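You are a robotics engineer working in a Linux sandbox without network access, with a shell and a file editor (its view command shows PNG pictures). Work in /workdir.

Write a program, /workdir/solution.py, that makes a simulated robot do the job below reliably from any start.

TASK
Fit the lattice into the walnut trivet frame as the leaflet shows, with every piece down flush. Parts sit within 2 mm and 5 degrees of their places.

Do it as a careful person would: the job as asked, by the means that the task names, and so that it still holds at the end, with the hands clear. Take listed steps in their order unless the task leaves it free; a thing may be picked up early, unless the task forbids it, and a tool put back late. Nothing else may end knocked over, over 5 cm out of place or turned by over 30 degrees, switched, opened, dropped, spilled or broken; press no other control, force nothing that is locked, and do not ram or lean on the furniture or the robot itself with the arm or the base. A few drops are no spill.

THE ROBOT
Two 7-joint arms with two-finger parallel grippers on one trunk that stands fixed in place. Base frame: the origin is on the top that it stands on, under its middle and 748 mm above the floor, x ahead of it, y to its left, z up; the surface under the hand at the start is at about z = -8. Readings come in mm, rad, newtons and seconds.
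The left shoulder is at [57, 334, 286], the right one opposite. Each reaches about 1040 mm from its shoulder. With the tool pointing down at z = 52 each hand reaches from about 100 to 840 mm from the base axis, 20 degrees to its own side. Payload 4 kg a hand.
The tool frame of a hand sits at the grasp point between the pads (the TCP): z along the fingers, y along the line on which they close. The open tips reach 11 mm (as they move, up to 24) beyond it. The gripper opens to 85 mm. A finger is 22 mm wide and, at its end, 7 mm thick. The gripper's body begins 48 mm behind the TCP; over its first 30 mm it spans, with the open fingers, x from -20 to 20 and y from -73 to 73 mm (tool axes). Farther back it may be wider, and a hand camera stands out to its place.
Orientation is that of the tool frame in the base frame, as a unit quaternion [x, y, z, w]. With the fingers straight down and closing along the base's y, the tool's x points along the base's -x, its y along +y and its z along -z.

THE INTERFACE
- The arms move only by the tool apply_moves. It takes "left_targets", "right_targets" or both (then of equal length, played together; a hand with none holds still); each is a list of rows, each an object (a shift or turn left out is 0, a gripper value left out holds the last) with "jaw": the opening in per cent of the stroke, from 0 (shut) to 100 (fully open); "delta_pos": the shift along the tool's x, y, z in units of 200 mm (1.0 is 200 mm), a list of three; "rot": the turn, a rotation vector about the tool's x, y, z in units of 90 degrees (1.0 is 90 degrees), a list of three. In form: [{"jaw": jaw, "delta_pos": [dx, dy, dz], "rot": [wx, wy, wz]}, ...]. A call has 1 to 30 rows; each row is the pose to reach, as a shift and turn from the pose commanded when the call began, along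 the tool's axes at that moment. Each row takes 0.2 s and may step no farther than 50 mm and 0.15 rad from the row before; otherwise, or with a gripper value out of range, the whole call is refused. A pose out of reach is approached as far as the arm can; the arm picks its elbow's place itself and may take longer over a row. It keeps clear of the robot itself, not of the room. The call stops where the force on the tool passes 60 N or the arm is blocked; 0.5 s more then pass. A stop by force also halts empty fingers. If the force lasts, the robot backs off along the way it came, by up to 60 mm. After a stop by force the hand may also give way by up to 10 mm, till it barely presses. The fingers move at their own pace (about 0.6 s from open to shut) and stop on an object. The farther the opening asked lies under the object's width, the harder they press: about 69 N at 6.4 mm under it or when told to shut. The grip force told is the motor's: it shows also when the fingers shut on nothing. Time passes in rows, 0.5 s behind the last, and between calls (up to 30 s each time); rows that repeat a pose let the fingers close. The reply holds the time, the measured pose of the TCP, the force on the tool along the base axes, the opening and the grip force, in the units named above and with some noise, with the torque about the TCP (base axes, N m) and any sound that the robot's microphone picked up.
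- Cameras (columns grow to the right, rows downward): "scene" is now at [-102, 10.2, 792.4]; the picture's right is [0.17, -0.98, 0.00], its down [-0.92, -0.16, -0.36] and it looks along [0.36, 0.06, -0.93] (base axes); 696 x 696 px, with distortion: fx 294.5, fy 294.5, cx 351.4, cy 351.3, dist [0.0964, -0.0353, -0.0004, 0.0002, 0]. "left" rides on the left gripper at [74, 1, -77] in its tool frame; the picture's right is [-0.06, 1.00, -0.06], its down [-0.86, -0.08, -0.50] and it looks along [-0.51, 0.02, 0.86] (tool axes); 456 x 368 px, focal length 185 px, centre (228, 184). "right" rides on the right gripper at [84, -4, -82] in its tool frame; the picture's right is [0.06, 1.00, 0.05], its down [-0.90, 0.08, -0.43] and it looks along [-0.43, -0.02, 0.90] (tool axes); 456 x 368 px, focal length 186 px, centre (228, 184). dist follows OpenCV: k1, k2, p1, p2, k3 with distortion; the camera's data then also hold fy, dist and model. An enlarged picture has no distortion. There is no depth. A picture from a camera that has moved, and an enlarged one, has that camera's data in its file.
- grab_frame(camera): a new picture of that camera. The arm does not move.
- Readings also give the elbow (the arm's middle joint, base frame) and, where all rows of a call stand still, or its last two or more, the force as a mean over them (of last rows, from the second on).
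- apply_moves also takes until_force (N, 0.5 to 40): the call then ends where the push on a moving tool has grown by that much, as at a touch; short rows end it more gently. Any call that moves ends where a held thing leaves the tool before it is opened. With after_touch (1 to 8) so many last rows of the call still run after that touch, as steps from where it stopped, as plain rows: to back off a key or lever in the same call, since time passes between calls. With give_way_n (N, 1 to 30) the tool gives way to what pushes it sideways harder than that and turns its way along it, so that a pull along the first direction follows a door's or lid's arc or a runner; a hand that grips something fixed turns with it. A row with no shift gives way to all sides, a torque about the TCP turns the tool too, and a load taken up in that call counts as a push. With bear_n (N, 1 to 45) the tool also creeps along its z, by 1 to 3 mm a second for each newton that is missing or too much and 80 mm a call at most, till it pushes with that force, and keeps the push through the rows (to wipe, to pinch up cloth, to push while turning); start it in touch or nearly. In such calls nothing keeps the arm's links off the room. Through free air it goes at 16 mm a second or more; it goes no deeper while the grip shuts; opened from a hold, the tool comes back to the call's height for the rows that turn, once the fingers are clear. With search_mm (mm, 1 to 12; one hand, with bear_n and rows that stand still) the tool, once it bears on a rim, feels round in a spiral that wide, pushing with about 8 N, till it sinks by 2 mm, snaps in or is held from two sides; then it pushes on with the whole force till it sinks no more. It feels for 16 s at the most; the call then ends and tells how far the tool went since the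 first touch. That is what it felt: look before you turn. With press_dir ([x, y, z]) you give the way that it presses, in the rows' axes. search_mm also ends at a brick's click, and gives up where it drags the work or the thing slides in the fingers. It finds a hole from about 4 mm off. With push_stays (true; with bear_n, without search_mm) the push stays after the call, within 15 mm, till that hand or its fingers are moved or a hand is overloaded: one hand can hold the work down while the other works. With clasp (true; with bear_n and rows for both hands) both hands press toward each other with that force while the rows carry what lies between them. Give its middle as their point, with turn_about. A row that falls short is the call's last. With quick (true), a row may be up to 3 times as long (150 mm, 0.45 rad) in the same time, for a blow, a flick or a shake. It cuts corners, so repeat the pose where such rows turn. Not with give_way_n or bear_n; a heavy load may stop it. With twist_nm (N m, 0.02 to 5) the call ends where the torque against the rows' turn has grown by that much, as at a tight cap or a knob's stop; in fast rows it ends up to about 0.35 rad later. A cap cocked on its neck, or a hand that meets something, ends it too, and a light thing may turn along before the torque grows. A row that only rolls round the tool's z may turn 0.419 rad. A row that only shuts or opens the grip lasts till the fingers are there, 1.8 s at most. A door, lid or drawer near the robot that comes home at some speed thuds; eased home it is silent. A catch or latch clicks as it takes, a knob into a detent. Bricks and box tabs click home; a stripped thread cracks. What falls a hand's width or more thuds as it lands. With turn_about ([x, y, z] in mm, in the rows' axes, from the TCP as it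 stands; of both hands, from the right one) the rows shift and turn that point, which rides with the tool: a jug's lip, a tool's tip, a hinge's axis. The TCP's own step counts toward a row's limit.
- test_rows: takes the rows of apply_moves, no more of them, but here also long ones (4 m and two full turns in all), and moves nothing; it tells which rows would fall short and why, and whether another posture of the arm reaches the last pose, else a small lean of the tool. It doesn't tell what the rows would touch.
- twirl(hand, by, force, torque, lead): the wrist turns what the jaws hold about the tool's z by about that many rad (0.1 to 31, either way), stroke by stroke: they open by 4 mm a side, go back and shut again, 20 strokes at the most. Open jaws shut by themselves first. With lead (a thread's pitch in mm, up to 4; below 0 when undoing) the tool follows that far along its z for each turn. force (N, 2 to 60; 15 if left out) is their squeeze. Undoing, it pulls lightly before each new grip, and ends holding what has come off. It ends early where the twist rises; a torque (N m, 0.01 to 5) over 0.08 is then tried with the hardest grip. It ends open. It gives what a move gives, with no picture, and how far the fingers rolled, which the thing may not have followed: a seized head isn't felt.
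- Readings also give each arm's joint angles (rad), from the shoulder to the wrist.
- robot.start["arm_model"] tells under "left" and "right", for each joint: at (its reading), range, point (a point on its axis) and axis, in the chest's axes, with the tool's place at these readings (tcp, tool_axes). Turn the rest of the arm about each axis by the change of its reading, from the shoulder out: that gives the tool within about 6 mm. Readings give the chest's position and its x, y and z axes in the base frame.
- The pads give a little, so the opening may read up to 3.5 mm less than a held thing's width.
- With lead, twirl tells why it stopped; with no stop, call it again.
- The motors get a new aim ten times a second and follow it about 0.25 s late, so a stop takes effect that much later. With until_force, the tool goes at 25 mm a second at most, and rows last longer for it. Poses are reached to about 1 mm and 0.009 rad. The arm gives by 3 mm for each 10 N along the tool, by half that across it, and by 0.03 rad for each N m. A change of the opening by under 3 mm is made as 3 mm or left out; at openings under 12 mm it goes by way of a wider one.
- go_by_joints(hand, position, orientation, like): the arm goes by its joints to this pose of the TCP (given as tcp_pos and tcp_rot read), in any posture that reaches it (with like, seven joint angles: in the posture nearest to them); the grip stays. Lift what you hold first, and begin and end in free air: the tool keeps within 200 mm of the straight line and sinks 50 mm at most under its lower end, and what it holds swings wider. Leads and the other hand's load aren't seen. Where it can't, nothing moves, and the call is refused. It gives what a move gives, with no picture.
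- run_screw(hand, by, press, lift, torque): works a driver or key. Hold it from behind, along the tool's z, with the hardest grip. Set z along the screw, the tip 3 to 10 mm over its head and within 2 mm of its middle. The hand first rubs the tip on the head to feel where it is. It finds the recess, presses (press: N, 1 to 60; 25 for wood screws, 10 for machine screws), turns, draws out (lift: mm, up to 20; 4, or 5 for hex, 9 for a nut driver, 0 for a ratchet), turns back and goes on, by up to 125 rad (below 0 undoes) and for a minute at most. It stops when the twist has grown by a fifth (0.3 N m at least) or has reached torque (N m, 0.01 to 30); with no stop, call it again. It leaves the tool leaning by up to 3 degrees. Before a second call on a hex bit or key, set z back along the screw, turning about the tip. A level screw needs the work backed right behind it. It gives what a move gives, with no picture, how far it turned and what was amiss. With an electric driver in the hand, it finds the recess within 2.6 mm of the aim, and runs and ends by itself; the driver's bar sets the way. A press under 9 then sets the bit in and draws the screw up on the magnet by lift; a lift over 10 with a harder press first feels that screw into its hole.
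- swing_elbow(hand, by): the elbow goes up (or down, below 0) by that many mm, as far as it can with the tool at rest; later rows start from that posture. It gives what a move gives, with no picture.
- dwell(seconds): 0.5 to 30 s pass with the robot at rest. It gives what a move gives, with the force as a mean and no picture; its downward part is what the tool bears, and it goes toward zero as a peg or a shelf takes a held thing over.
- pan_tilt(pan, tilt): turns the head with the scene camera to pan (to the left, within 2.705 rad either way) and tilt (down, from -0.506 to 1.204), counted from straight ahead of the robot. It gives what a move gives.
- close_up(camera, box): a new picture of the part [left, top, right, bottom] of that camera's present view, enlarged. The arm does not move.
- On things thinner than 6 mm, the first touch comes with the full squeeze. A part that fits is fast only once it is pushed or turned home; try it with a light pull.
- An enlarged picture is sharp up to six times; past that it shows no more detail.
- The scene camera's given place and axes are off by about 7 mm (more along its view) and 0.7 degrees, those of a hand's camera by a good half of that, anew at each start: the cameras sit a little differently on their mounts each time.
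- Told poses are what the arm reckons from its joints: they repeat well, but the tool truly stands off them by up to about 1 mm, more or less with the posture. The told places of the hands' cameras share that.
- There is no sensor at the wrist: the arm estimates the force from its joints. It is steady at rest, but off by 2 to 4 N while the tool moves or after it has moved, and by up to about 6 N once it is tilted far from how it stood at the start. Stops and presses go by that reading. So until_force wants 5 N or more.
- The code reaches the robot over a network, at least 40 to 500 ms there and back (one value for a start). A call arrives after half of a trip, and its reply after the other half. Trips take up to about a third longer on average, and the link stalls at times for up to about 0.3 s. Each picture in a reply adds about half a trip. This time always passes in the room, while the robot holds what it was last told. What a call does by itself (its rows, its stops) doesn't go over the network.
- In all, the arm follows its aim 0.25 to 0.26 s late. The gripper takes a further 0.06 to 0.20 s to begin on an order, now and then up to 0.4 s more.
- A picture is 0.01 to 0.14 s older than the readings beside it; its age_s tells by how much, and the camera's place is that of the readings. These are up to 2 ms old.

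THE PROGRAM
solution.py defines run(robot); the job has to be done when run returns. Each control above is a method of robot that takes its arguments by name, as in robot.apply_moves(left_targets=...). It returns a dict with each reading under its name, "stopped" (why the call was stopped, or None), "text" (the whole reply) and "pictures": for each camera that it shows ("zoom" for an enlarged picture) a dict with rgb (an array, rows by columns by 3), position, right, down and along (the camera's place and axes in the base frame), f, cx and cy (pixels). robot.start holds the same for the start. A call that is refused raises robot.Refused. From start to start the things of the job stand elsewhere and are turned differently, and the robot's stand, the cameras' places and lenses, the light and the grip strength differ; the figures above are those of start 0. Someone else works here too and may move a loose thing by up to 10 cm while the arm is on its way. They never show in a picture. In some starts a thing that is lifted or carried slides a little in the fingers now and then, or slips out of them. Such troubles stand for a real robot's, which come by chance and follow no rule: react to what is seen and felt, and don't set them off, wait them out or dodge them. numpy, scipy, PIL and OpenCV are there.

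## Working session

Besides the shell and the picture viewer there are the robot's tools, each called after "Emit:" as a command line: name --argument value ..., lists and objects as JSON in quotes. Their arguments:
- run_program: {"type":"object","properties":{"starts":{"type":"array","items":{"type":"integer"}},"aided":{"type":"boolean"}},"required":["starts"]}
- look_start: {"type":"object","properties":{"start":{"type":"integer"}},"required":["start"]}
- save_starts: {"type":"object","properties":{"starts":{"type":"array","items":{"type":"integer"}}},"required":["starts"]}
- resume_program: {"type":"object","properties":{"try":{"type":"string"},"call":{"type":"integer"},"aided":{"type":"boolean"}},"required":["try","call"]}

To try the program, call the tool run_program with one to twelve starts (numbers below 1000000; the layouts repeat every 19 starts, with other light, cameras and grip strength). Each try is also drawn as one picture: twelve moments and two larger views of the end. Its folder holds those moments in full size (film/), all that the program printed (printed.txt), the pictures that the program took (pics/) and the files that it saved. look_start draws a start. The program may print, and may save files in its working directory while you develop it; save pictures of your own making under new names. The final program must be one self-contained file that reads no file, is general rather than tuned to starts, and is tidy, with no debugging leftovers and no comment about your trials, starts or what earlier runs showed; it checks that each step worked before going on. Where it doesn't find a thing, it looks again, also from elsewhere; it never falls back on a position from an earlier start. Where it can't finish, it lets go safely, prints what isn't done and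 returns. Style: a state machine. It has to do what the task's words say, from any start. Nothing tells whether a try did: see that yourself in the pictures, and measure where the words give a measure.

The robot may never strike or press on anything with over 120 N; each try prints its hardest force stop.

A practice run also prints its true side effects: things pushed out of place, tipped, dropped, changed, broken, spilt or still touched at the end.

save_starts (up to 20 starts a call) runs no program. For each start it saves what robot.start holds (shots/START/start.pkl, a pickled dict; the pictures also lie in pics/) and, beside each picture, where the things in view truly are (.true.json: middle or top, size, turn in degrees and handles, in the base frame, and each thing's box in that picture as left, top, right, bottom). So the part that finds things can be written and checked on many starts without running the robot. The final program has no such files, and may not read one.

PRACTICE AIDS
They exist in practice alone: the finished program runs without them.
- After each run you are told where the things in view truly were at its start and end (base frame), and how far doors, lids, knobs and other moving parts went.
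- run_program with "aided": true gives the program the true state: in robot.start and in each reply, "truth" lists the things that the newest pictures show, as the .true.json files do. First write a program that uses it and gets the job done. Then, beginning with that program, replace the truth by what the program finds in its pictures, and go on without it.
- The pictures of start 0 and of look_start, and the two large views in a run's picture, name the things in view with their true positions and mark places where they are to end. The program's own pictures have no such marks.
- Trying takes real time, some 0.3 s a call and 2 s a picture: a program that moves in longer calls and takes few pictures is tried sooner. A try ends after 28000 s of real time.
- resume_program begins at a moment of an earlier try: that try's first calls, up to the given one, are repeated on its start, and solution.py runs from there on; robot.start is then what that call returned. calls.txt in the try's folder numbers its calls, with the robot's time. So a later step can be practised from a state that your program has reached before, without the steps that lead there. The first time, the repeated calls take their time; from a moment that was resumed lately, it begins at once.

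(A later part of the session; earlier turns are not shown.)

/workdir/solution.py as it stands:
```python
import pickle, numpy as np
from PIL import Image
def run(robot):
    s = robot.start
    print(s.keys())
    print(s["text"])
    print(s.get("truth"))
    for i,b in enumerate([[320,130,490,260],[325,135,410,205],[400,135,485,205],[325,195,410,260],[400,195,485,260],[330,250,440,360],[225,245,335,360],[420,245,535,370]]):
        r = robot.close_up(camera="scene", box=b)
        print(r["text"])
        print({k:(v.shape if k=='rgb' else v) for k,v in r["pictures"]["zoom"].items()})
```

```bash
mkdir -p /workdir/dev && cd /workdir && cat > dev/basic.py <<'EOF'
import pickle, time, numpy as np
from scipy.spatial.transform import Rotation as Rot
np.set_printoptions(precision=2, suppress=True, linewidth=160)
def down(yaw):
    return Rot.from_euler('z', yaw).as_matrix() @ np.diag([-1., 1., -1.])
class B:
    def __init__(s, robot):
        s.robot = robot; s.r = robot.start; s.log=[]
    def pose(s, h):
        return np.array(s.r[h+'_tcp_pos'], float), Rot.from_quat(s.r[h+'_tcp_rot']).as_matrix()
    def move(s, h, p=None, R=None, jaw=None, step=40., hold=0, **kw):
        while True:
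            p0, R0 = s.pose(h)
            p1 = p0 if p is None else np.array(p, float); R1 = R0 if R is None else R
            d = R0.T @ (p1-p0); w = Rot.from_matrix(R0.T @ R1).as_rotvec()
            n = max(1, int(np.ceil(max(np.linalg.norm(d)/step, np.linalg.norm(w)/0.13))))
            rows = [dict(delta_pos=list(d*min(1,(i+1)/n)/200), rot=list(w*min(1,(i+1)/n)/(np.pi/2))) for i in range(n+hold)][:30]
            if jaw is not None:
                for r in rows: r['jaw'] = jaw/0.85
            t=time.time()
            s.r = s.robot.apply_moves(**{h+'_targets': rows}, **kw)
            q,Q = s.pose(h)
            print('move',h,p1,'err',q-p1,np.degrees(Rot.from_matrix(Q@R1.T).as_rotvec()),'F',s.r[h+'_ft_force'],'w',s.r[h+'_gripper_width'],s.r[h+'_gripper_force'],s.r['stopped'],'t',s.r['clock'],'real %.1f'%(time.time()-t), len(rows))
            if n <= 30 or s.r['stopped']: return s.r
    def zoom(s, cam, box, tag=''):
        t=time.time()
        r = s.robot.close_up(camera=cam, box=[float(b) for b in box])
        pic = r['pictures']['zoom']
        s.log.append(dict(cam=cam,tag=tag,pic=pic,r={k:v for k,v in s.r.items() if k not in('pictures',)},truth=r.get('truth')))
        print('zoom',cam,tag,pic['rgb'].shape,pic['f'],'real %.1f'%(time.time()-t))
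        return pic
    def grab(s, cam, tag=''):
        t=time.time()
        r = s.robot.grab_frame(camera=cam)
        pic = r['pictures'][cam]
        s.log.append(dict(cam=cam,tag=tag,pic=pic,r={k:v for k,v in s.r.items() if k not in('pictures',)},truth=r.get('truth')))
        print('grab',cam,tag,list(r.keys()),'real %.1f'%(time.time()-t))
        return pic
    def cam(s, h):
        st=s.robot.start; pic=st['pictures'][h]
        p0=np.array(st[h+'_tcp_pos']); R0=Rot.from_quat(st[h+'_tcp_rot']).as_matrix()
        C=np.array([pic['right'],pic['down'],pic['along']]).T
        p,R=s.pose(h)
        return p+R@R0.T@(pic['position']-p0), R@R0.T@C, pic
    def zoom_at(s,h,P,rad,tag=''):
        c,C,pic=s.cam(h)
        v=C.T@(np.array(P)-c); u=pic['f']*v[:2]/v[2]+[pic['cx'],pic['cy']]; k=pic['f']*rad/v[2]
        return s.zoom(h,[max(0,u[0]-k),max(0,u[1]-k),min(456,u[0]+k),min(368,u[1]+k)],tag)
    def save(s):
        pickle.dump(dict(log=s.log,start=s.robot.start),open('log.pkl','wb'))
EOF
cat dev/basic.py - > solution.py <<'EOF'
def run(robot):
    b=B(robot)
    r=b.move('right',[400,-100,200],down(0))
    print(r['text']); print(r.keys(), r['pictures'].keys())
    b.move('left',[410,330,250],down(0))
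    b.move('right',[400,-5,130],down(np.radians(7)))
    b.grab('right')
    b.zoom('right',[0,0,456,368])
    b.zoom_at('right',[369,-5,28],130)
    b.zoom('right',[100,50,300,100])
    b.move('right',[460,0,70],down(np.radians(7)))
    b.zoom_at('right',[460,6,28],50)
    b.zoom_at('right',[464,-24,24],20)
    b.move('right',[425,-170,60],down(np.radians(87)))
    b.zoom_at('right',[421,-142,1],50)
    b.move('right',[237,-170,70],down(np.radians(87)))
    b.zoom_at('right',[237,-139,10],50)
    b.move('left',[410,350,70],down(np.radians(20)))
    b.zoom_at('left',[448,364,1],110)
    b.zoom_at('left',[438,392,1],25)
    b.zoom_at('left',[418,447,1],25)
    b.save()
EOF
```

```text
(no output)
```

Emit:
run_program --starts '[0]' --aided true

```text
start 0: the program ran to its end; ended at 18 s after 18 calls; force stops 0; side effects: none; picture: runs/004_start0/film.png
truly, at the start (base frame, mm): long lattice strip middle [498.0, 163.0, 1.0], turned 94.0 degrees; long lattice strip middle [448.0, 364.0, 1.0], turned 110.0 degrees; long lattice strip middle [276.0, 293.0, 10.0], turned 99.0 degrees; long lattice strip middle [326.0, 301.0, 10.0], turned 99.0 degrees; cherry corner brace middle [212.0, -36.0, 1.0], turned 137.0 degrees; cherry corner brace middle [421.0, -142.0, 1.0], turned -3.0 degrees; cherry corner brace middle [231.0, -223.0, 1.0], turned -54.0 degrees; cherry corner brace middle [536.0, -317.0, 1.0], turned -175.0 degrees; red notched brace middle [237.0, -139.0, 10.0], turned -178.0 degrees; red notched brace middle [452.0, -323.0, 10.0], turned 102.0 degrees; brace holder middle [387.0, -284.0, 0.0], turned -78.0 degrees; walnut trivet frame middle [369.0, -5.0, 16.0], turned -83.0 degrees; strip holder middle [252.0,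 289.0, 0.0], turned -81.0 degrees; trivet leaflet middle [642.0, 6.0, 119.0], turned -81.0 degrees
truly, at the end (base frame, mm): long lattice strip middle [498.0, 163.0, 1.0], turned 94.0 degrees; long lattice strip middle [448.0, 364.0, 1.0], turned 110.0 degrees; long lattice strip middle [276.0, 293.0, 10.0], turned 99.0 degrees; long lattice strip middle [326.0, 301.0, 10.0], turned 99.0 degrees; cherry corner brace middle [212.0, -36.0, 1.0], turned 137.0 degrees; cherry corner brace middle [421.0, -142.0, 1.0], turned -3.0 degrees; cherry corner brace middle [231.0, -223.0, 1.0], turned -54.0 degrees; cherry corner brace middle [536.0, -317.0, 1.0], turned -175.0 degrees; red notched brace middle [237.0, -139.0, 10.0], turned -178.0 degrees; strip holder middle [252.0, 289.0, 0.0], turned -81.0 degrees; brace holder middle [387.0, -284.0, 0.0], turned -78.0 degrees; walnut trivet frame middle [369.0, -5.0, 16.0], turned -83.0 degrees; trivet leaflet middle [642.0, 6.0, 119.0], turned -81.0 degrees
pos: [409.5, 209.4, 349.8]
left_tcp_rot: [-0.001, 1.0, 0.0, 0.0]
left_ft_force: [-0.1, 0.1, 0.0]
left_wrist_torque: [-0.07, -0.03, -0.02]
left_gripper_width: 85.3
left_gripper_force: 0.0
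left_joint angles: [-0.613, 0.424, -1.391, 1.543, 0.419, 1.522, 2.358]
left_elbow: [191.2, 435.0, 672.0]
right_tcp_pos: [400.1, -99.7, 200.2]
right_tcp_rot: [0.0, 1.0, 0.0, 0.0]
right_ft_force: [-0.6, -0.3, 1.0]
right_wrist_torque: [0.13, -0.31, 0.16]
right_gripper_width: 85.3
right_gripper_force: 0.1
right_joint angles: [-0.058, 0.541, -0.967, 1.765, 0.496, 1.101, 2.066]
right_elbow: [272.0, -350.1, 648.9]
right joints allow a turn about the tool's z of: [6.283, -1.745]
chest position: [-0.1, -0.1, 285.8]
chest axes: [[1.0, 0.0001, 0.0], [-0.0001, 1.0, 0.0], [0.0, 0.0, 1.0]]
head pan, tilt: [0.175, 1.201]
dict_keys(['stopped', 'text', 'clock', 'left_tcp_pos', 'left_tcp_rot', 'left_ft_force', 'left_wrist_torque', 'left_gripper_width', 'left_gripper_force', 'left_joint angles', 'left_elbow', 'right_tcp_pos', 'right_tcp_rot', 'right_ft_force', 'right_wrist_torque', 'right_gripper_width', 'right_gripper_force', 'right_joint angles', 'right_elbow', "right joints allow a turn about the tool's z of", 'chest position', 'chest axes', 'head pan, tilt', 'truth', 'pictures']) dict_keys([])
move left [410. 330. 250.] err [-0.4  0.6 -0.1] [-0.11  0.    0.23] F [0.8, -1.8, 0.6] w 85.3 0.1 None t 3.4 real 0.9 4
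move right [400.  -5. 130.] err [ 0.3 -1.2  0.4] [-0.01  0.23  0.11] F [-0.2, -0.3, 0.1] w 85.3 0.1 None t 5.5 real 1.0 3
grab right  ['stopped', 'text', 'taken', 'truth', 'pictures'] real 0.7
zoom right  (368, 456, 3) 185.9 real 0.4
zoom right  (368, 456, 3) 267.1 real 0.4
zoom right  (368, 456, 3) 423.8 real 0.4
move right [460.   0.  70.] err [ 0.3  0.9 -0.4] [ 0.01 -0.11 -0.  ] F [-0.5, 0.6, 0.1] w 85.3 0.0 None t 8.0 real 0.7 3
zoom right  (368, 456, 3) 541.2 real 0.3
zoom right  (368, 456, 3) 1393.2 real 0.4
move right [ 425. -170.   60.] err [-0.3  0.1  0.6] [-0.08 -0.08  0.  ] F [-0.1, 0.2, 1.2] w 85.3 0.2 None t 12.5 real 2.0 11
zoom right  (368, 456, 3) 644.7 real 0.6
move right [ 237. -170.   70.] err [-0.2  0.3 -0.9] [-0.   -0.16 -0.08] F [-1.1, -0.7, 0.8] w 85.3 0.0 None t 14.7 real 1.0 5
zoom right  (368, 456, 3) 647.8 real 0.4
move left [410. 350.  70.] err [-0.1 -0.4  0. ] [-0.11 -0.02  0.04] F [1.5, -0.6, 1.2] w 85.3 0.0 None t 16.9 real 1.0 5
zoom left  (368, 456, 3) 308.3 real 0.4
zoom left  (368, 456, 3) 1364.6 real 0.4
zoom left  (368, 456, 3) 1372.8 real 0.4
```

```bash
cd /workdir && cat > dev/mont.py <<'EOF'
import sys, glob
from PIL import Image, ImageDraw
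def mont(files, out, cols=3, w=456):
    ims=[Image.open(f).convert('RGB') if isinstance(f,str) else Image.fromarray(f) for f in files]
    ims=[im.resize((w,int(im.height*w/im.width)),Image.LANCZOS) for im in ims]
    h=max(im.height for im in ims); rows=(len(ims)+cols-1)//cols
    W=Image.new('RGB',(w*cols,h*rows))
    for i,im in enumerate(ims):
        ImageDraw.Draw(im).text((3,3),files[i].split('/')[-1] if isinstance(files[i],str) else str(i),fill=(255,255,0))
        W.paste(im,((i%cols)*w,(i//cols)*h))
    W.save(out)
if __name__=='__main__':
    mont(sys.argv[4:],sys.argv[1],int(sys.argv[2]),int(sys.argv[3]))
EOF
python3 dev/mont.py pics/m.png 3 560 $(ls runs/004_start0/pics/*zoom.png | sed -n '2p;4,10p')
```

```text
(no output)
```

View /workdir/pics/m.png

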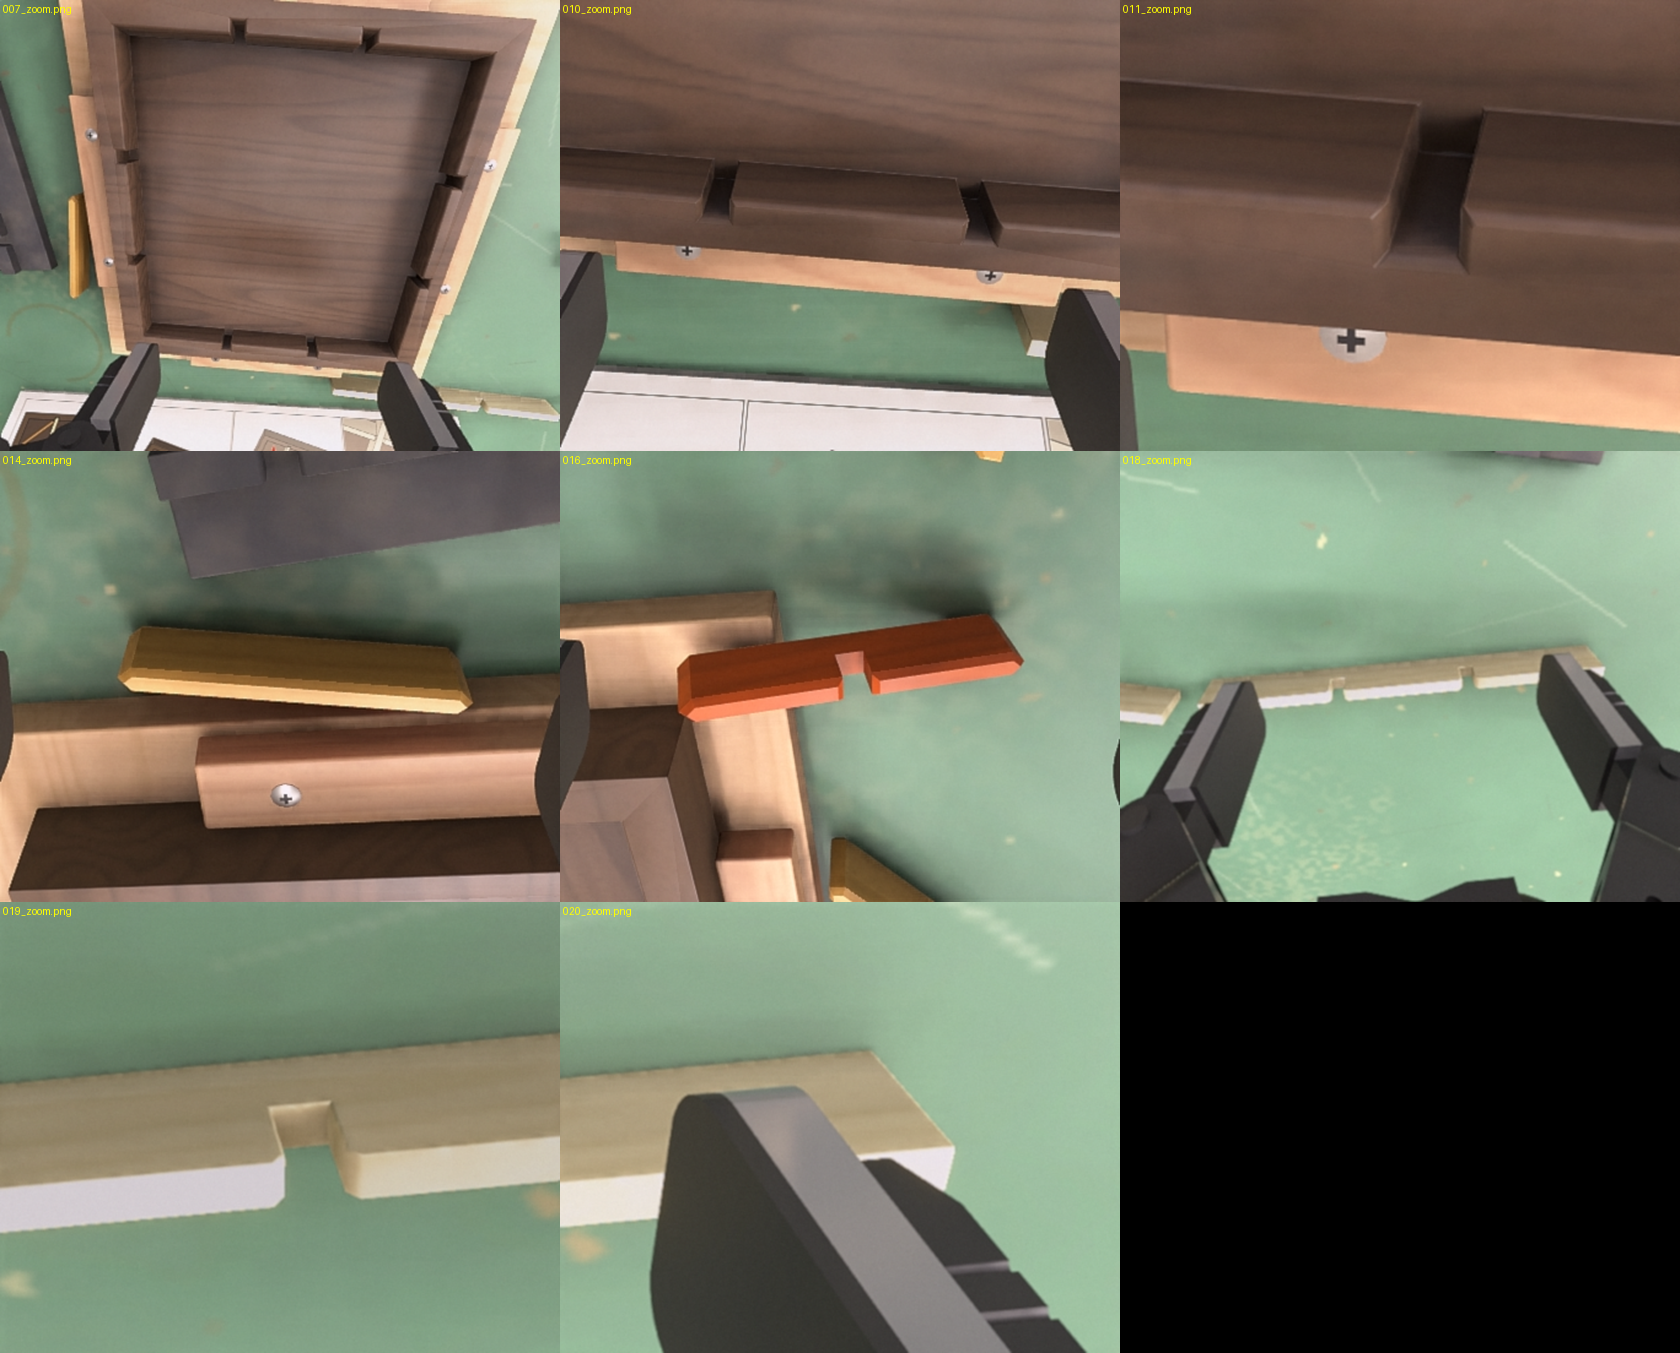

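```bash
cd /workdir && cat dev/basic.py - > solution.py <<'EOF'
def run(robot):
    b=B(robot); h='right'
    out=open('o.txt','w')
    pc,Rc=b.pose(h)
    def go(p,R,n,hold=0,jaw=None,**kw):
        nonlocal pc,Rc
        p=np.array(p,float)
        d=Rc.T@(p-pc); w=Rot.from_matrix(Rc.T@R).as_rotvec()
        rows=[dict(delta_pos=list(d*min(1,(i+1)/n)/200), rot=list(w*min(1,(i+1)/n)/(np.pi/2))) for i in range(n+hold)]
        if jaw is not None:
            for r in rows: r['jaw']=jaw/.85
        b.r=robot.apply_moves(right_targets=rows,**kw)
        pc,Rc=p,R
        q,Q=b.pose(h)
        print(p,'err',q-p,np.degrees(Rot.from_matrix(Q@R.T).as_rotvec()),b.r[h+'_ft_force'],b.r[h+'_gripper_width'],b.r['stopped'],b.r['clock'],file=out)
    R=down(0)
    go([420,-20,100],R,10)
    go([420,-20,100],R,2)
    go([420,-20,100],R,5)
    for i in range(1,6): go([420+.3*i,-20,100],R,1)
    for i in range(4,-3,-1): go([420+.3*i,-20,100],R,1)
    for i in range(1,5): go([419.4,-20+.3*i,100],R,1)
    for i in range(1,6): go([419.4,-18.8,100-3*i],R,2)
    for i in range(1,4): go([419.4,-18.8,85],down(.003*i),1)
    for j in (85,60,40,25,14,6,0):
        go([369,-5,50],R,4,hold=3,jaw=j)
        go([369,-5,10],R,20,until_force=6)
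        print(b.r['text'].split('clock')[0],file=out)
        pc,Rc=b.pose(h)
        go(pc,Rc,3)
    go([369,-5,80],R,4)
    out.close()
EOF
```

```text
(no output)
```

Emit:
run_program --starts '[0]' --aided true

```text
start 0: the program ran to its end; ended at 76 s after 49 calls; force stops 0; side effects: none; picture: runs/005_start0/film.png
truly, at the start (base frame, mm): long lattice strip middle [498.0, 163.0, 1.0], turned 94.0 degrees; long lattice strip middle [448.0, 364.0, 1.0], turned 110.0 degrees; long lattice strip middle [276.0, 293.0, 10.0], turned 99.0 degrees; long lattice strip middle [326.0, 301.0, 10.0], turned 99.0 degrees; cherry corner brace middle [212.0, -36.0, 1.0], turned 137.0 degrees; cherry corner brace middle [421.0, -142.0, 1.0], turned -3.0 degrees; cherry corner brace middle [231.0, -223.0, 1.0], turned -54.0 degrees; cherry corner brace middle [536.0, -317.0, 1.0], turned -175.0 degrees; red notched brace middle [237.0, -139.0, 10.0], turned -178.0 degrees; red notched brace middle [452.0, -323.0, 10.0], turned 102.0 degrees; brace holder middle [387.0, -284.0, 0.0], turned -78.0 degrees; walnut trivet frame middle [369.0, -5.0, 16.0], turned -83.0 degrees; strip holder middle [252.0, 289.0, 0.0], turned -81.0 degrees; trivet leaflet middle [642.0, 6.0, 119.0], turned -81.0 degrees
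truly, at the end (base frame, mm): long lattice strip middle [498.0, 163.0, 1.0], turned 94.0 degrees; long lattice strip middle [448.0, 364.0, 1.0], turned 110.0 degrees; long lattice strip middle [276.0, 293.0, 10.0], turned 99.0 degrees; long lattice strip middle [326.0, 301.0, 10.0], turned 99.0 degrees; cherry corner brace middle [212.0, -36.0, 1.0], turned 137.0 degrees; cherry corner brace middle [421.0, -142.0, 1.0], turned -3.0 degrees; cherry corner brace middle [231.0, -223.0, 1.0], turned -54.0 degrees; cherry corner brace middle [536.0, -317.0, 1.0], turned -175.0 degrees; red notched brace middle [237.0, -139.0, 10.0], turned -178.0 degrees; red notched brace middle [452.0, -323.0, 10.0], turned 102.0 degrees; walnut trivet frame middle [369.0, -5.0, 16.0], turned -83.0 degrees; trivet leaflet middle [642.0, 6.0, 119.0], turned -81.0 degrees; brace holder middle [387.0, -284.0, 0.0], turned -78.0 degrees; strip holder middle [252.0, 289.0, 0.0], turned -81.0 degrees
```

```bash
cd /workdir && cat $(ls -d runs/* | tail -1)/o.txt
```

```text
[420. -20. 100.] err [ 0.2 -0.1  0. ] [0. 0. 0.] [-0.6, -0.6, -0.6] 85.3 None 2.8
[420. -20. 100.] err [ 0.2 -0.1  0. ] [0. 0. 0.] [-0.4, -0.6, -0.6] 85.3 None 3.9
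[420. -20. 100.] err [ 0.2 -0.1  0. ] [0. 0. 0.] [-0.4, -0.6, -0.7] 85.3 None 5.6
[420.3 -20.  100. ] err [-0.1 -0.1  0. ] [0. 0. 0.] [-0.5, -0.6, -0.6] 85.3 None 6.6
[420.6 -20.  100. ] err [ 0.7  0.2 -0.1] [0. 0. 0.] [-0.8, -0.5, -0.5] 85.3 None 7.5
[420.9 -20.  100. ] err [ 0.3  0.1 -0.1] [0. 0. 0.] [-0.8, -0.5, -0.5] 85.3 None 8.4
[421.2 -20.  100. ] err [ 0.   0.2 -0.1] [0. 0. 0.] [-0.8, -0.6, -0.5] 85.3 None 9.2
[421.5 -20.  100. ] err [ 0.9  0.2 -0.1] [0. 0. 0.] [-0.8, -0.4, -0.5] 85.3 None 10.1
[421.2 -20.  100. ] err [ 1.   0.1 -0.2] [0. 0. 0.] [-0.9, -0.4, -0.5] 85.3 None 11.0
[420.9 -20.  100. ] err [ 0.1  0.  -0.2] [0. 0. 0.] [-0.5, -0.2, -0.1] 85.3 None 11.9
[420.6 -20.  100. ] err [ 0.5  0.1 -0.2] [0. 0. 0.] [-0.4, -0.3, -0.1] 85.3 None 12.8
[420.3 -20.  100. ] err [ 0.8  0.1 -0.2] [0. 0. 0.] [-0.5, -0.3, -0.1] 85.3 None 13.8
[420. -20. 100.] err [ 0.2 -0.1 -0.4] [0. 0. 0.] [-0.5, -0.4, 0.2] 85.3 None 14.7
[419.7 -20.  100. ] err [ 0.6 -0.1 -0.3] [0. 0. 0.] [-0.4, -0.5, 0.2] 85.3 None 15.6
[419.4 -20.  100. ] err [ 0.9 -0.1 -0.3] [0. 0. 0.] [-0.4, -0.5, 0.2] 85.3 None 16.5
[419.4 -19.7 100. ] err [ 0.9 -0.4 -0.3] [0. 0. 0.] [-0.4, -0.4, 0.2] 85.3 None 17.4
[419.4 -19.4 100. ] err [0.5 0.4 0.6] [0.11 0.   0.  ] [-0.6, -0.5, 0.2] 85.3 None 18.3
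[419.4 -19.1 100. ] err [0.5 0.  0.5] [0. 0. 0.] [-0.6, -0.5, 0.3] 85.3 None 19.2
[419.4 -18.8 100. ] err [ 0.5 -0.3  0.5] [0. 0. 0.] [-0.5, -0.5, 0.3] 85.3 None 20.1
[419.4 -18.8  97. ] err [0.6 0.5 0.6] [0. 0. 0.] [-0.6, 0.0, 0.5] 85.3 None 21.2
[419.4 -18.8  94. ] err [ 0.3  0.  -0.1] [0. 0. 0.] [-0.7, 0.1, 0.4] 85.3 None 22.3
[419.4 -18.8  91. ] err [0.9 0.2 0. ] [0. 0. 0.] [-0.9, 0.5, -0.1] 85.3 None 23.4
[419.4 -18.8  88. ] err [0.7 0.5 0.1] [0. 0. 0.] [-0.9, 0.2, 0.5] 85.3 None 24.5
[419.4 -18.8  85. ] err [0.7 0.4 0.6] [0. 0. 0.] [-1.0, 0.5, 0.2] 85.3 None 25.6
[419.4 -18.8  85. ] err [0.8 0.4 0.6] [ 0.    0.   -0.17] [-1.1, 0.6, 0.3] 85.3 None 26.5
[419.4 -18.8  85. ] err [0.9 0.4 0.7] [0.   0.   0.11] [-0.9, 0.5, 0.1] 85.3 None 27.4
[419.4 -18.8  85. ] err [0.8 0.4 0.6] [ 0.    0.   -0.06] [-0.9, 0.6, 0.1] 85.3 None 28.3
[369.  -5.  50.] err [ 0.  -0.1  0.4] [0. 0. 0.] [-0.7, -0.5, -0.2] 85.3 None 30.4
[369.  -5.  10.] err [0.4 0.3 9.7] [0.   0.11 0.  ] [-0.2, -1.6, 1.3] 85.3 stopped in row 18 (right hand): the force on the tool changed by as much as was asked; the commanded pose now lies on the row's line, as far along as the tool got 34.7

[369.4  -4.7  19.7] err [0.2 0.2 0. ] [ 0.   -0.11  0.  ] [0.2, -1.3, 0.6] 85.3 None 36.0
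[369.  -5.  50.] err [-0.3 -0.3 -0.7] [0.   0.11 0.  ] [-0.2, -0.8, -1.0] 60.0 None 38.1
[369.  -5.  10.] err [ 0.   0.4 17.5] [0.   0.11 0.  ] [-1.1, -0.6, 0.1] 60.0 stopped in row 14 (right hand): the force on the tool changed by as much as was asked; the commanded pose now lies on the row's line, as far along as the tool got 41.6

[369.   -4.6  27.5] err [ 0.2 -0.1  0. ] [0. 0. 0.] [-0.9, -0.7, -0.3] 60.0 None 42.9
[369.  -5.  50.] err [-0.3 -0.7 -0.1] [ 0.11 -0.34  0.11] [-0.6, 0.2, -0.7] 40.0 None 45.0
[369.  -5.  10.] err [-0.5  0.  21.2] [ 0.11 -0.34  0.11] [-0.3, -0.4, 1.5] 40.0 stopped in row 12 (right hand): the force on the tool changed by as much as was asked; the commanded pose now lies on the row's line, as far along as the tool got 48.1

[368.5  -5.   31.2] err [ 0.1 -0.1  0.1] [0. 0. 0.] [-0.4, -0.7, 3.6] 40.0 None 49.4
[369.  -5.  50.] err [ 0.3 -0.4  0.1] [0.   0.   0.11] [-1.0, -0.3, -0.8] 25.2 None 51.5
[369.  -5.  10.] err [ 0.6 -0.3 22.7] [0.   0.   0.11] [-1.0, -0.5, 3.1] 25.2 stopped in row 11 (right hand): the force on the tool changed by as much as was asked; the commanded pose now lies on the row's line, as far along as the tool got 54.5

[369.6  -5.3  32.7] err [0. 0. 0.] [0. 0. 0.] [-0.6, -0.2, 1.3] 25.2 None 55.8
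[369.  -5.  50.] err [-0.4 -0.4 -0.3] [0.   0.   0.11] [-1.0, 0.4, -0.3] 13.9 None 57.9
[369.  -5.  10.] err [ 0.2 -0.5 23. ] [ 0.    0.   -0.46] [-0.8, 1.2, 1.3] 14.5 stopped in row 11 (right hand): the force on the tool changed by as much as was asked; the commanded pose now lies on the row's line, as far along as the tool got 60.8

[369.2  -5.5  33. ] err [ 0.  -0.1  0. ] [0. 0. 0.] [-1.0, 0.8, 2.8] 14.5 None 62.1
[369.  -5.  50.] err [-0.1  0.2 -0.4] [-0.11  0.11  0.11] [-1.4, 0.1, -0.5] 6.4 None 64.2
[369.  -5.  10.] err [-0.3  0.3 22.9] [-0.11  0.11  0.11] [-1.7, -1.0, 0.1] 6.4 stopped in row 11 (right hand): the force on the tool changed by as much as was asked; the commanded pose now lies on the row's line, as far along as the tool got 67.1

[368.7  -4.7  32.9] err [ 0.  -0.1  0. ] [0. 0. 0.] [-1.9, -1.2, 1.6] 6.4 None 68.4
[369.  -5.  50.] err [-0.2  0.2  0.2] [-0.11  0.11  0.11] [-1.4, -1.1, -0.9] 0.0 None 70.5
[369.  -5.  10.] err [ 0.4  0.3 22.8] [-0.11  0.11  0.11] [-2.0, 0.0, 2.3] 0.0 stopped in row 11 (right hand): the force on the tool changed by as much as was asked; the commanded pose now lies on the row's line, as far along as the tool got 73.5

[369.4  -4.7  32.8] err [-0.1  0.1  0. ] [0. 0. 0.] [-1.8, 0.3, 0.6] 0.0 None 74.8
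[369.  -5.  80.] err [-1.2 -0.2  0.6] [0.   0.   0.11] [-0.3, -0.2, -0.8] 0.0 None 76.2
```

```bash
mkdir -p /workdir/src && cd /workdir && cat > src/00_head.py <<'EOF'
"""Fits the lattice into the walnut trivet frame, in the order that the leaflet shows."""

import itertools
from dataclasses import dataclass, field

import cv2
import numpy as np
from scipy import ndimage
from scipy.spatial.transform import Rotation

HANDS = ("left", "right")
OTHER = {"left": "right", "right": "left"}
SIDE = {"left": 1.0, "right": -1.0}
EX, EY, EZ = np.eye(3)


# ---------------------------------------------------------------- poses (4 x 4 matrices, mm)

def rot(vector):
    return Rotation.from_rotvec(vector).as_matrix()


def rotvec(matrix):
    return Rotation.from_matrix(matrix[..., :3, :3]).as_rotvec()


def pose(position=(0.0, 0.0, 0.0), axes=None):
    out = np.eye(4)
    out[:3, 3] = position
    if axes is not None:
        out[:3, :3] = axes
    return out


def turn(vector):
    return pose(axes=rot(vector))


def inv(a):
    return pose(-a[:3, :3].T @ a[:3, 3], a[:3, :3].T)


def apply(a, points):
    return np.asarray(points) @ a[:3, :3].T + a[:3, 3]


def unit(v):
    return v / np.maximum(np.linalg.norm(v, axis=-1, keepdims=True), 1e-9)


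def gap(a, b):
    """Distance (mm) and angle (degrees) between two poses."""
    return np.linalg.norm(a[:3, 3] - b[:3, 3]), np.degrees(np.linalg.norm(rotvec(inv(a) @ b)))


FINGERS_DOWN = turn(np.pi * EY)


def tool_down(position, yaw):
    return pose(position) @ turn(yaw * EZ) @ FINGERS_DOWN
EOF
cat > src/10_kin.py <<'EOF'
# ---------------------------------------------------------------- arm kinematics

class Kinematics:
    """Forward and inverse kinematics of one arm, for many postures at once."""

    def __init__(self, start, hand):
        model = start["arm_model"][hand]
        chest = pose(start["chest position"], np.array(start["chest axes"]).T)
        self.at = np.array(model["at"])
        self.limits = np.array(model["range"])
        self.points = apply(chest, model["point"])
        self.axes = unit(np.array(model["axis"]) @ chest[:3, :3].T)
        self.tool = pose(start[hand + "_tcp_pos"], Rotation.from_quat(start[hand + "_tcp_rot"]).as_matrix())
        self.cross = np.array([np.cross(np.eye(3), axis) for axis in self.axes])

    def forward(self, q):
        """Tool poses, and each joint's point and axis."""
        q = np.atleast_2d(q) - self.at
        r, t = np.tile(np.eye(3), (len(q), 1, 1)), np.zeros((len(q), 3))
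        points, axes = [], []
        for angle, point, axis, k in zip(q.T[:, :, None, None], self.points, self.axes, self.cross):
            points.append(r @ point + t)
            axes.append(r @ axis)
            r = r @ (np.eye(3) + np.sin(angle) * k + (1 - np.cos(angle)) * (k @ k))
            t = points[-1] - r @ point
        tools = np.tile(np.eye(4), (len(q), 1, 1))
        tools[:, :3, :3], tools[:, :3, 3] = r, t
        return tools @ self.tool, np.stack(points, 1), np.stack(axes, 1)

    def solve(self, tools, seeds, hold_roll=False):
        """Postures near the seeds that reach the tool poses, and which of them do."""
        q = np.array(np.broadcast_to(seeds, (len(tools), 7)), float)
        miss = np.full(len(q), np.inf)
        for _ in range(25):
            busy = np.flatnonzero(miss > 0.2)
            if not len(busy):
                break
            now, points, axes = self.forward(q[busy])
            twist = rotvec(tools[busy, :3, :3] @ now[:, :3, :3].transpose(0, 2, 1))
            error = np.concatenate([tools[busy, :3, 3] - now[:, :3, 3], 300 * twist], 1)
            miss[busy] = np.linalg.norm(error, axis=1)
            jac = np.concatenate([np.cross(axes, now[:, None, :3, 3] - points), 300 * axes], 2)
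            if hold_roll:
                jac[:, 2] = 0
            normal = jac.transpose(0, 2, 1) @ jac + 100 * np.eye(6)
            step = (jac @ np.linalg.solve(normal, error[..., None]))[..., 0]
            q[busy] += step / np.maximum(1, np.abs(step).max(1, keepdims=True) / 0.5)
        q = (q + np.pi) % (2 * np.pi) - np.pi
        return q, (miss < 1) & (self.slack(q) > 0.02)

    def slack(self, q):
        return np.minimum(q - self.limits[:, 0], self.limits[:, 1] - q).min(-1)

    def postures(self, tools, roll):
        """Elbow-up postures for the tool poses, with the upper arm rolled as given."""
        wrist = tools @ np.append(apply(inv(self.tool), self.points[5]), 1)
        out = wrist[:, :3] - self.points[0]
        seeds = np.tile([0, 0.5, roll, 1.7, 0, 1.0, 0], (len(tools), 1))
        reached = self.forward(seeds[0])[1][0, 5] - self.points[0]
        seeds[:, 0] = self.axes[0, 2] * (np.arctan2(out[:, 1], out[:, 0]) - np.arctan2(reached[1], reached[0]))
        rest = self.forward(seeds)[0][:, :3, :3].transpose(0, 2, 1) @ tools[:, :3, :3]
        spin = np.arctan2(rest[:, 1, 0] - rest[:, 0, 1], rest[:, 0, 0] + rest[:, 1, 1])
        seeds[:, 6] = spin * (self.axes[6] @ self.tool[:3, 2])
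        return self.solve(tools, seeds, hold_roll=True)
EOF
cat src/00_head.py src/10_kin.py dev/basic.py - > solution.py <<'EOF'
def run(robot):
    b=B(robot); out=open('o.txt','w')
    K={h:Kinematics(robot.start,h) for h in HANDS}
    def gj(h,T,roll=0):
        q,ok=K[h].postures(T[None],roll)
        t=time.time(); c=b.r['clock']; q0=b.r[h+'_joint angles']
        try:
            b.r=robot.go_by_joints(hand=h,position=T[:3,3].tolist(),orientation=Rotation.from_matrix(T[:3,:3]).as_quat().tolist(),like=q[0].tolist())
        except robot.Refused as e:
            print(h,T[:3,3],ok,q[0],'REFUSED',e,file=out); return False
        qq=np.array(b.r[h+'_joint angles'])
        print(h,T[:3,3],ok,q[0],'dq',qq-q[0],'fk',K[h].forward(qq)[0][0,:3,3]-b.pose(h)[0],'err',b.pose(h)[0]-T[:3,3],'dt %.1f real %.1f maxdq %.2f'%(b.r['clock']-c,time.time()-t,np.abs(qq-q0).max()),b.r['stopped'],b.r['text'].split('clock')[0],file=out)
        return True
    gj('left',tool_down([260,560,330],np.radians(50)))
    gj('right',tool_down([260,-560,330],np.radians(-50)))
    b.grab('scene')
    gj('right',tool_down([380,-60,150],0))
    b.move('right',jaw=6,hold=3)
    gj('left',tool_down([380,160,130],np.radians(-90))@turn(-0.7*EY))
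    b.grab('left')
    b.zoom_at('left',[350,-60,220],130)
    gj('right',tool_down([380,-60,150],np.radians(90)))
    b.zoom_at('left',[380,-60,220],130)
    b.move('right',jaw=30,hold=3)
    b.zoom_at('left',[380,-60,220],130)
    gj('right',tool_down([380,-60,150],np.radians(-90)))
    b.zoom_at('left',[380,-60,220],130)
    b.zoom_at('left',[380,-60,150],40)
    b.grab('right')
    gj('right',tool_down([260,-560,330],np.radians(-50)))
    gj('left',tool_down([330,0,200],np.radians(180))@turn(-0.5*EY))
    b.grab('left')
    gj('left',tool_down([192,-357,100],np.radians(-144)))
    b.grab('scene')
    gj('left',tool_down([260,560,330],np.radians(50)))
    for roll in (0,-.5,.5,-1,1):
        gj('right',tool_down([300,0,200],np.radians(72)),roll)
        gj('right',tool_down([57,155,100],np.radians(72+180)),roll)
    b.grab('scene')
    out.close(); b.save()
EOF
```

```text
(no output)
```

Emit:
run_program --starts '[0]' --aided true

```text
start 0: the program ran to its end; ended at 176 s after 33 calls; force stops 0; side effects: none; picture: runs/006_start0/film.png
truly, at the start (base frame, mm): long lattice strip middle [498.0, 163.0, 1.0], turned 94.0 degrees; long lattice strip middle [448.0, 364.0, 1.0], turned 110.0 degrees; long lattice strip middle [276.0, 293.0, 10.0], turned 99.0 degrees; long lattice strip middle [326.0, 301.0, 10.0], turned 99.0 degrees; cherry corner brace middle [212.0, -36.0, 1.0], turned 137.0 degrees; cherry corner brace middle [421.0, -142.0, 1.0], turned -3.0 degrees; cherry corner brace middle [231.0, -223.0, 1.0], turned -54.0 degrees; cherry corner brace middle [536.0, -317.0, 1.0], turned -175.0 degrees; red notched brace middle [237.0, -139.0, 10.0], turned -178.0 degrees; red notched brace middle [452.0, -323.0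, 10.0], turned 102.0 degrees; brace holder middle [387.0, -284.0, 0.0], turned -78.0 degrees; walnut trivet frame middle [369.0, -5.0, 16.0], turned -83.0 degrees; strip holder middle [252.0, 289.0, 0.0], turned -81.0 degrees; trivet leaflet middle [642.0, 6.0, 119.0], turned -81.0 degrees
truly, at the end (base frame, mm): long lattice strip middle [498.0, 163.0, 1.0], turned 94.0 degrees; long lattice strip middle [448.0, 364.0, 1.0], turned 110.0 degrees; long lattice strip middle [276.0, 293.0, 10.0], turned 99.0 degrees; long lattice strip middle [326.0, 301.0, 10.0], turned 99.0 degrees; cherry corner brace middle [212.0, -36.0, 1.0], turned 137.0 degrees; cherry corner brace middle [421.0, -142.0, 1.0], turned -3.0 degrees; cherry corner brace middle [231.0, -223.0, 1.0], turned -54.0 degrees; cherry corner brace middle [536.0, -317.0, 1.0], turned -175.0 degrees; red notched brace middle [237.0, -139.0, 10.0], turned -178.0 degrees; red notched brace middle [452.0, -323.0, 10.0], turned 102.0 degrees; walnut trivet frame middle [369.0, -5.0, 16.0], turned -83.0 degrees; strip holder middle [252.0, 289.0, 0.0], turned -81.0 degrees; trivet leaflet middle [642.0, 6.0, 119.0], turned -81.0 degrees; brace holder middle [387.0, -284.0, 0.0], turned -78.0 degrees
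grab scene  ['stopped', 'text', 'taken', 'truth', 'pictures'] real 1.0
move right [380.2 -60.  150. ] err [-0.5  0.3 -0.2] [0. 0. 0.] F [-0.7, -0.2, 0.2] w 6.1 0.1 None t 20.0 real 0.9 4
grab left  ['stopped', 'text', 'taken', 'truth', 'pictures'] real 0.7
zoom left  (368, 456, 3) 460.4 real 0.3
zoom left  (368, 456, 3) 454.9 real 0.6
move right [379.8 -60.1 149.7] err [ 0.1 -0.1  0. ] [ 0.   -0.   -0.49] F [-0.1, -0.1, -1.4] w 29.9 0.1 None t 48.5 real 0.9 4
zoom left  (368, 456, 3) 454.9 real 0.4
zoom left  (368, 456, 3) 454.9 real 0.6
zoom left  (368, 456, 3) 1403.9 real 0.4
grab right  ['stopped', 'text', 'taken', 'truth', 'pictures'] real 0.4
grab left  ['stopped', 'text', 'taken', 'truth', 'pictures'] real 0.7
grab scene  ['stopped', 'text', 'taken', 'truth', 'pictures'] real 1.0
grab scene  ['stopped', 'text', 'taken', 'truth', 'pictures'] real 0.8
```

```bash
cd /workdir && d=$(ls -d runs/* | tail -1); cat $d/o.txt; python3 dev/mont.py pics/m.png 4 440 $(ls $d/pics/*.png | tail -n +4)
```

```text
left [260. 560. 330.] [False] [-0.86 -0.01  0.    1.79 -0.    1.36  3.13] dq [ 1.15 -0.07  1.1   0.03  0.07  0.   -0.07] fk [-0.26  0.24  0.08] err [-0.2  0.   0.3] dt 7.2 real 3.4 maxdq 2.49 None 
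right [ 260. -560.  330.] [False] [-0.86 -0.01  0.    1.79 -0.    1.36  3.13] dq [ 1.16 -0.07  1.1   0.03  0.07 -0.   -0.08] fk [ 0.29 -0.    0.1 ] err [-0.4  0.2  0. ] dt 6.5 real 3.3 maxdq 2.22 None 
right [380. -60. 150.] [ True] [ 0.7   0.45  0.    1.84 -0.    0.86  2.44] dq [-0.02  0.   -0.03 -0.    0.02  0.   -0.02] fk [-0.55 -0.84 -0.55] err [0.2 0.  0. ] dt 4.1 real 1.8 maxdq 1.12 None 
left [380. 160. 130.] [ True] [-0.1   0.49  0.    2.25 -1.07  0.82 -0.56] dq [-0.    0.    0.   -0.   -0.    0.    0.01] fk [0.29 0.13 0.04] err [ 0.3 -0.2  0. ] dt 11.2 real 5.6 maxdq 3.61 None 
right [380. -60. 150.] [ True] [ 0.7   0.45  0.    1.84 -0.    0.86 -2.27] dq [ 0.03 -0.    0.03  0.01 -0.02 -0.01  0.02] fk [-0.46 -0.37 -0.06] err [-0.2 -0.1 -0.3] dt 15.1 real 6.5 maxdq 4.67 None 
right [380. -60. 150.] [ True] [0.7  0.45 0.   1.84 0.   0.86 0.87] dq [-0.   -0.   -0.01  0.    0.01 -0.   -0.01] fk [0.49 0.02 0.1 ] err [ 0.2  0.1 -0.2] dt 10.1 real 4.8 maxdq 3.11 None 
right [ 260. -560.  330.] [False] [-0.86 -0.01  0.    1.79 -0.    1.36  3.13] dq [ 1.17 -0.07  1.12  0.03  0.07 -0.   -0.07] fk [ 0.15 -0.05  0.01] err [ 0.3 -0.4  0. ] dt 8.1 real 3.7 maxdq 2.20 None 
left [330.   0. 200.] [ True] [ 0.66  0.65  0.    1.41 -0.3   1.49 -0.58] dq [-0.    0.   -0.01 -0.    0.01 -0.   -0.  ] fk [ 0.   -0.29  0.52] err [ 0.   0.3 -0.6] dt 3.1 real 1.8 maxdq 0.84 None 
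left [ 192. -357.  100.] [ True] [ 1.38  1.17  0.    0.53 -0.    1.44 -2.01] dq [ 0.    0.    0.01 -0.   -0.02  0.    0.01] fk [-0.54 -0.52 -0.04] err [-0.2 -0.1 -0.4] dt 5.3 real 2.5 maxdq 1.42 None 
left [260. 560. 330.] [False] [-0.86 -0.01  0.    1.79 -0.    1.36  3.13] dq [ 1.17 -0.07  1.12  0.03  0.06  0.   -0.06] fk [-0.64  0.48  0.04] err [ 0.2 -0.1 -0.1] dt 15.8 real 7.4 maxdq 5.06 None 
right [300.   0. 200.] [ True] [ 0.94  0.35  0.    1.8  -0.    0.99 -2.82] dq [ 0.02  0.    0.02 -0.   -0.    0.    0.01] fk [ 0.2  -0.01 -0.3 ] err [-0.4 -0.   0. ] dt 17.7 real 8.4 maxdq 5.88 None 
right [ 57. 155. 100.] [ True] [ 1.57  0.65  0.    1.67  0.    0.83 -0.32] dq [-0.01  0.   -0.02 -0.    0.02  0.   -0.02] fk [ 0.42  0.18 -0.33] err [-0.5 -0.1 -0.3] dt 8.1 real 4.3 maxdq 2.48 None 
right [300.   0. 200.] [False] [ 0.57  0.4  -0.5   1.78  0.22  1.01 -3.04] dq [ 0.01 -0.    0.02  0.   -0.01 -0.    0.01] fk [ 0.06 -0.36  0.15] err [ 0.4  0.2 -0.2] dt 8.6 real 4.6 maxdq 2.69 None 
right [ 57. 155. 100.] [ True] [ 1.26  0.71 -0.5   1.65  0.42  0.89 -0.67] dq [ 0.   -0.    0.01  0.   -0.   -0.01  0.  ] fk [ 0.12 -0.16 -0.3 ] err [ 0.   0.2 -0.5] dt 7.8 real 4.1 maxdq 2.36 None 
right [300.   0. 200.] [ True] [ 1.31  0.37  0.5   1.81 -0.21  1.01 -2.61] dq [-0.03 -0.   -0.04 -0.    0.01  0.   -0.01] fk [-0.72  0.09  0.31] err [-0.3  0.1 -0.3] dt 6.5 real 3.5 maxdq 1.96 None 
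right [ 57. 155. 100.] [ True] [ 1.89  0.68  0.5   1.68 -0.4   0.89  0.03] dq [ 0.02  0.    0.03  0.   -0.02  0.    0.02] fk [0.36 0.98 0.55] err [ 0.  -0.5 -0.4] dt 8.5 real 4.2 maxdq 2.67 None 
right [300.   0. 200.] [ True] [ 0.27  0.55 -1.    1.77  0.51  1.11  2.96] dq [ 0.  0.  0. -0. -0.  0. -0.] fk [0.21 0.09 0.07] err [0.5 0.2 0. ] dt 9.2 real 5.1 maxdq 2.91 None 
right [ 57. 155. 100.] [ True] [ 1.01  0.9  -1.    1.64  0.84  1.09 -1.01] dq [ 0.02 -0.03  0.05 -0.   -0.04 -0.03  0.03] fk [0.1  0.42 0.31] err [-0.1 -0.2  0.1] dt 12.2 real 6.5 maxdq 3.93 None 
right [300.   0. 200.] [ True] [ 1.63  0.48  1.    1.82 -0.45  1.09 -2.35] dq [-0.02 -0.01 -0.04  0.    0.02 -0.01 -0.02] fk [ 0.66 -0.41 -0.1 ] err [0.  0.  0.1] dt 5.8 real 3.2 maxdq 1.91 None 
right [ 57. 155. 100.] [ True] [ 2.16  0.84  1.    1.69 -0.79  1.07  0.35] REFUSED it found no way there; nothing moved
```

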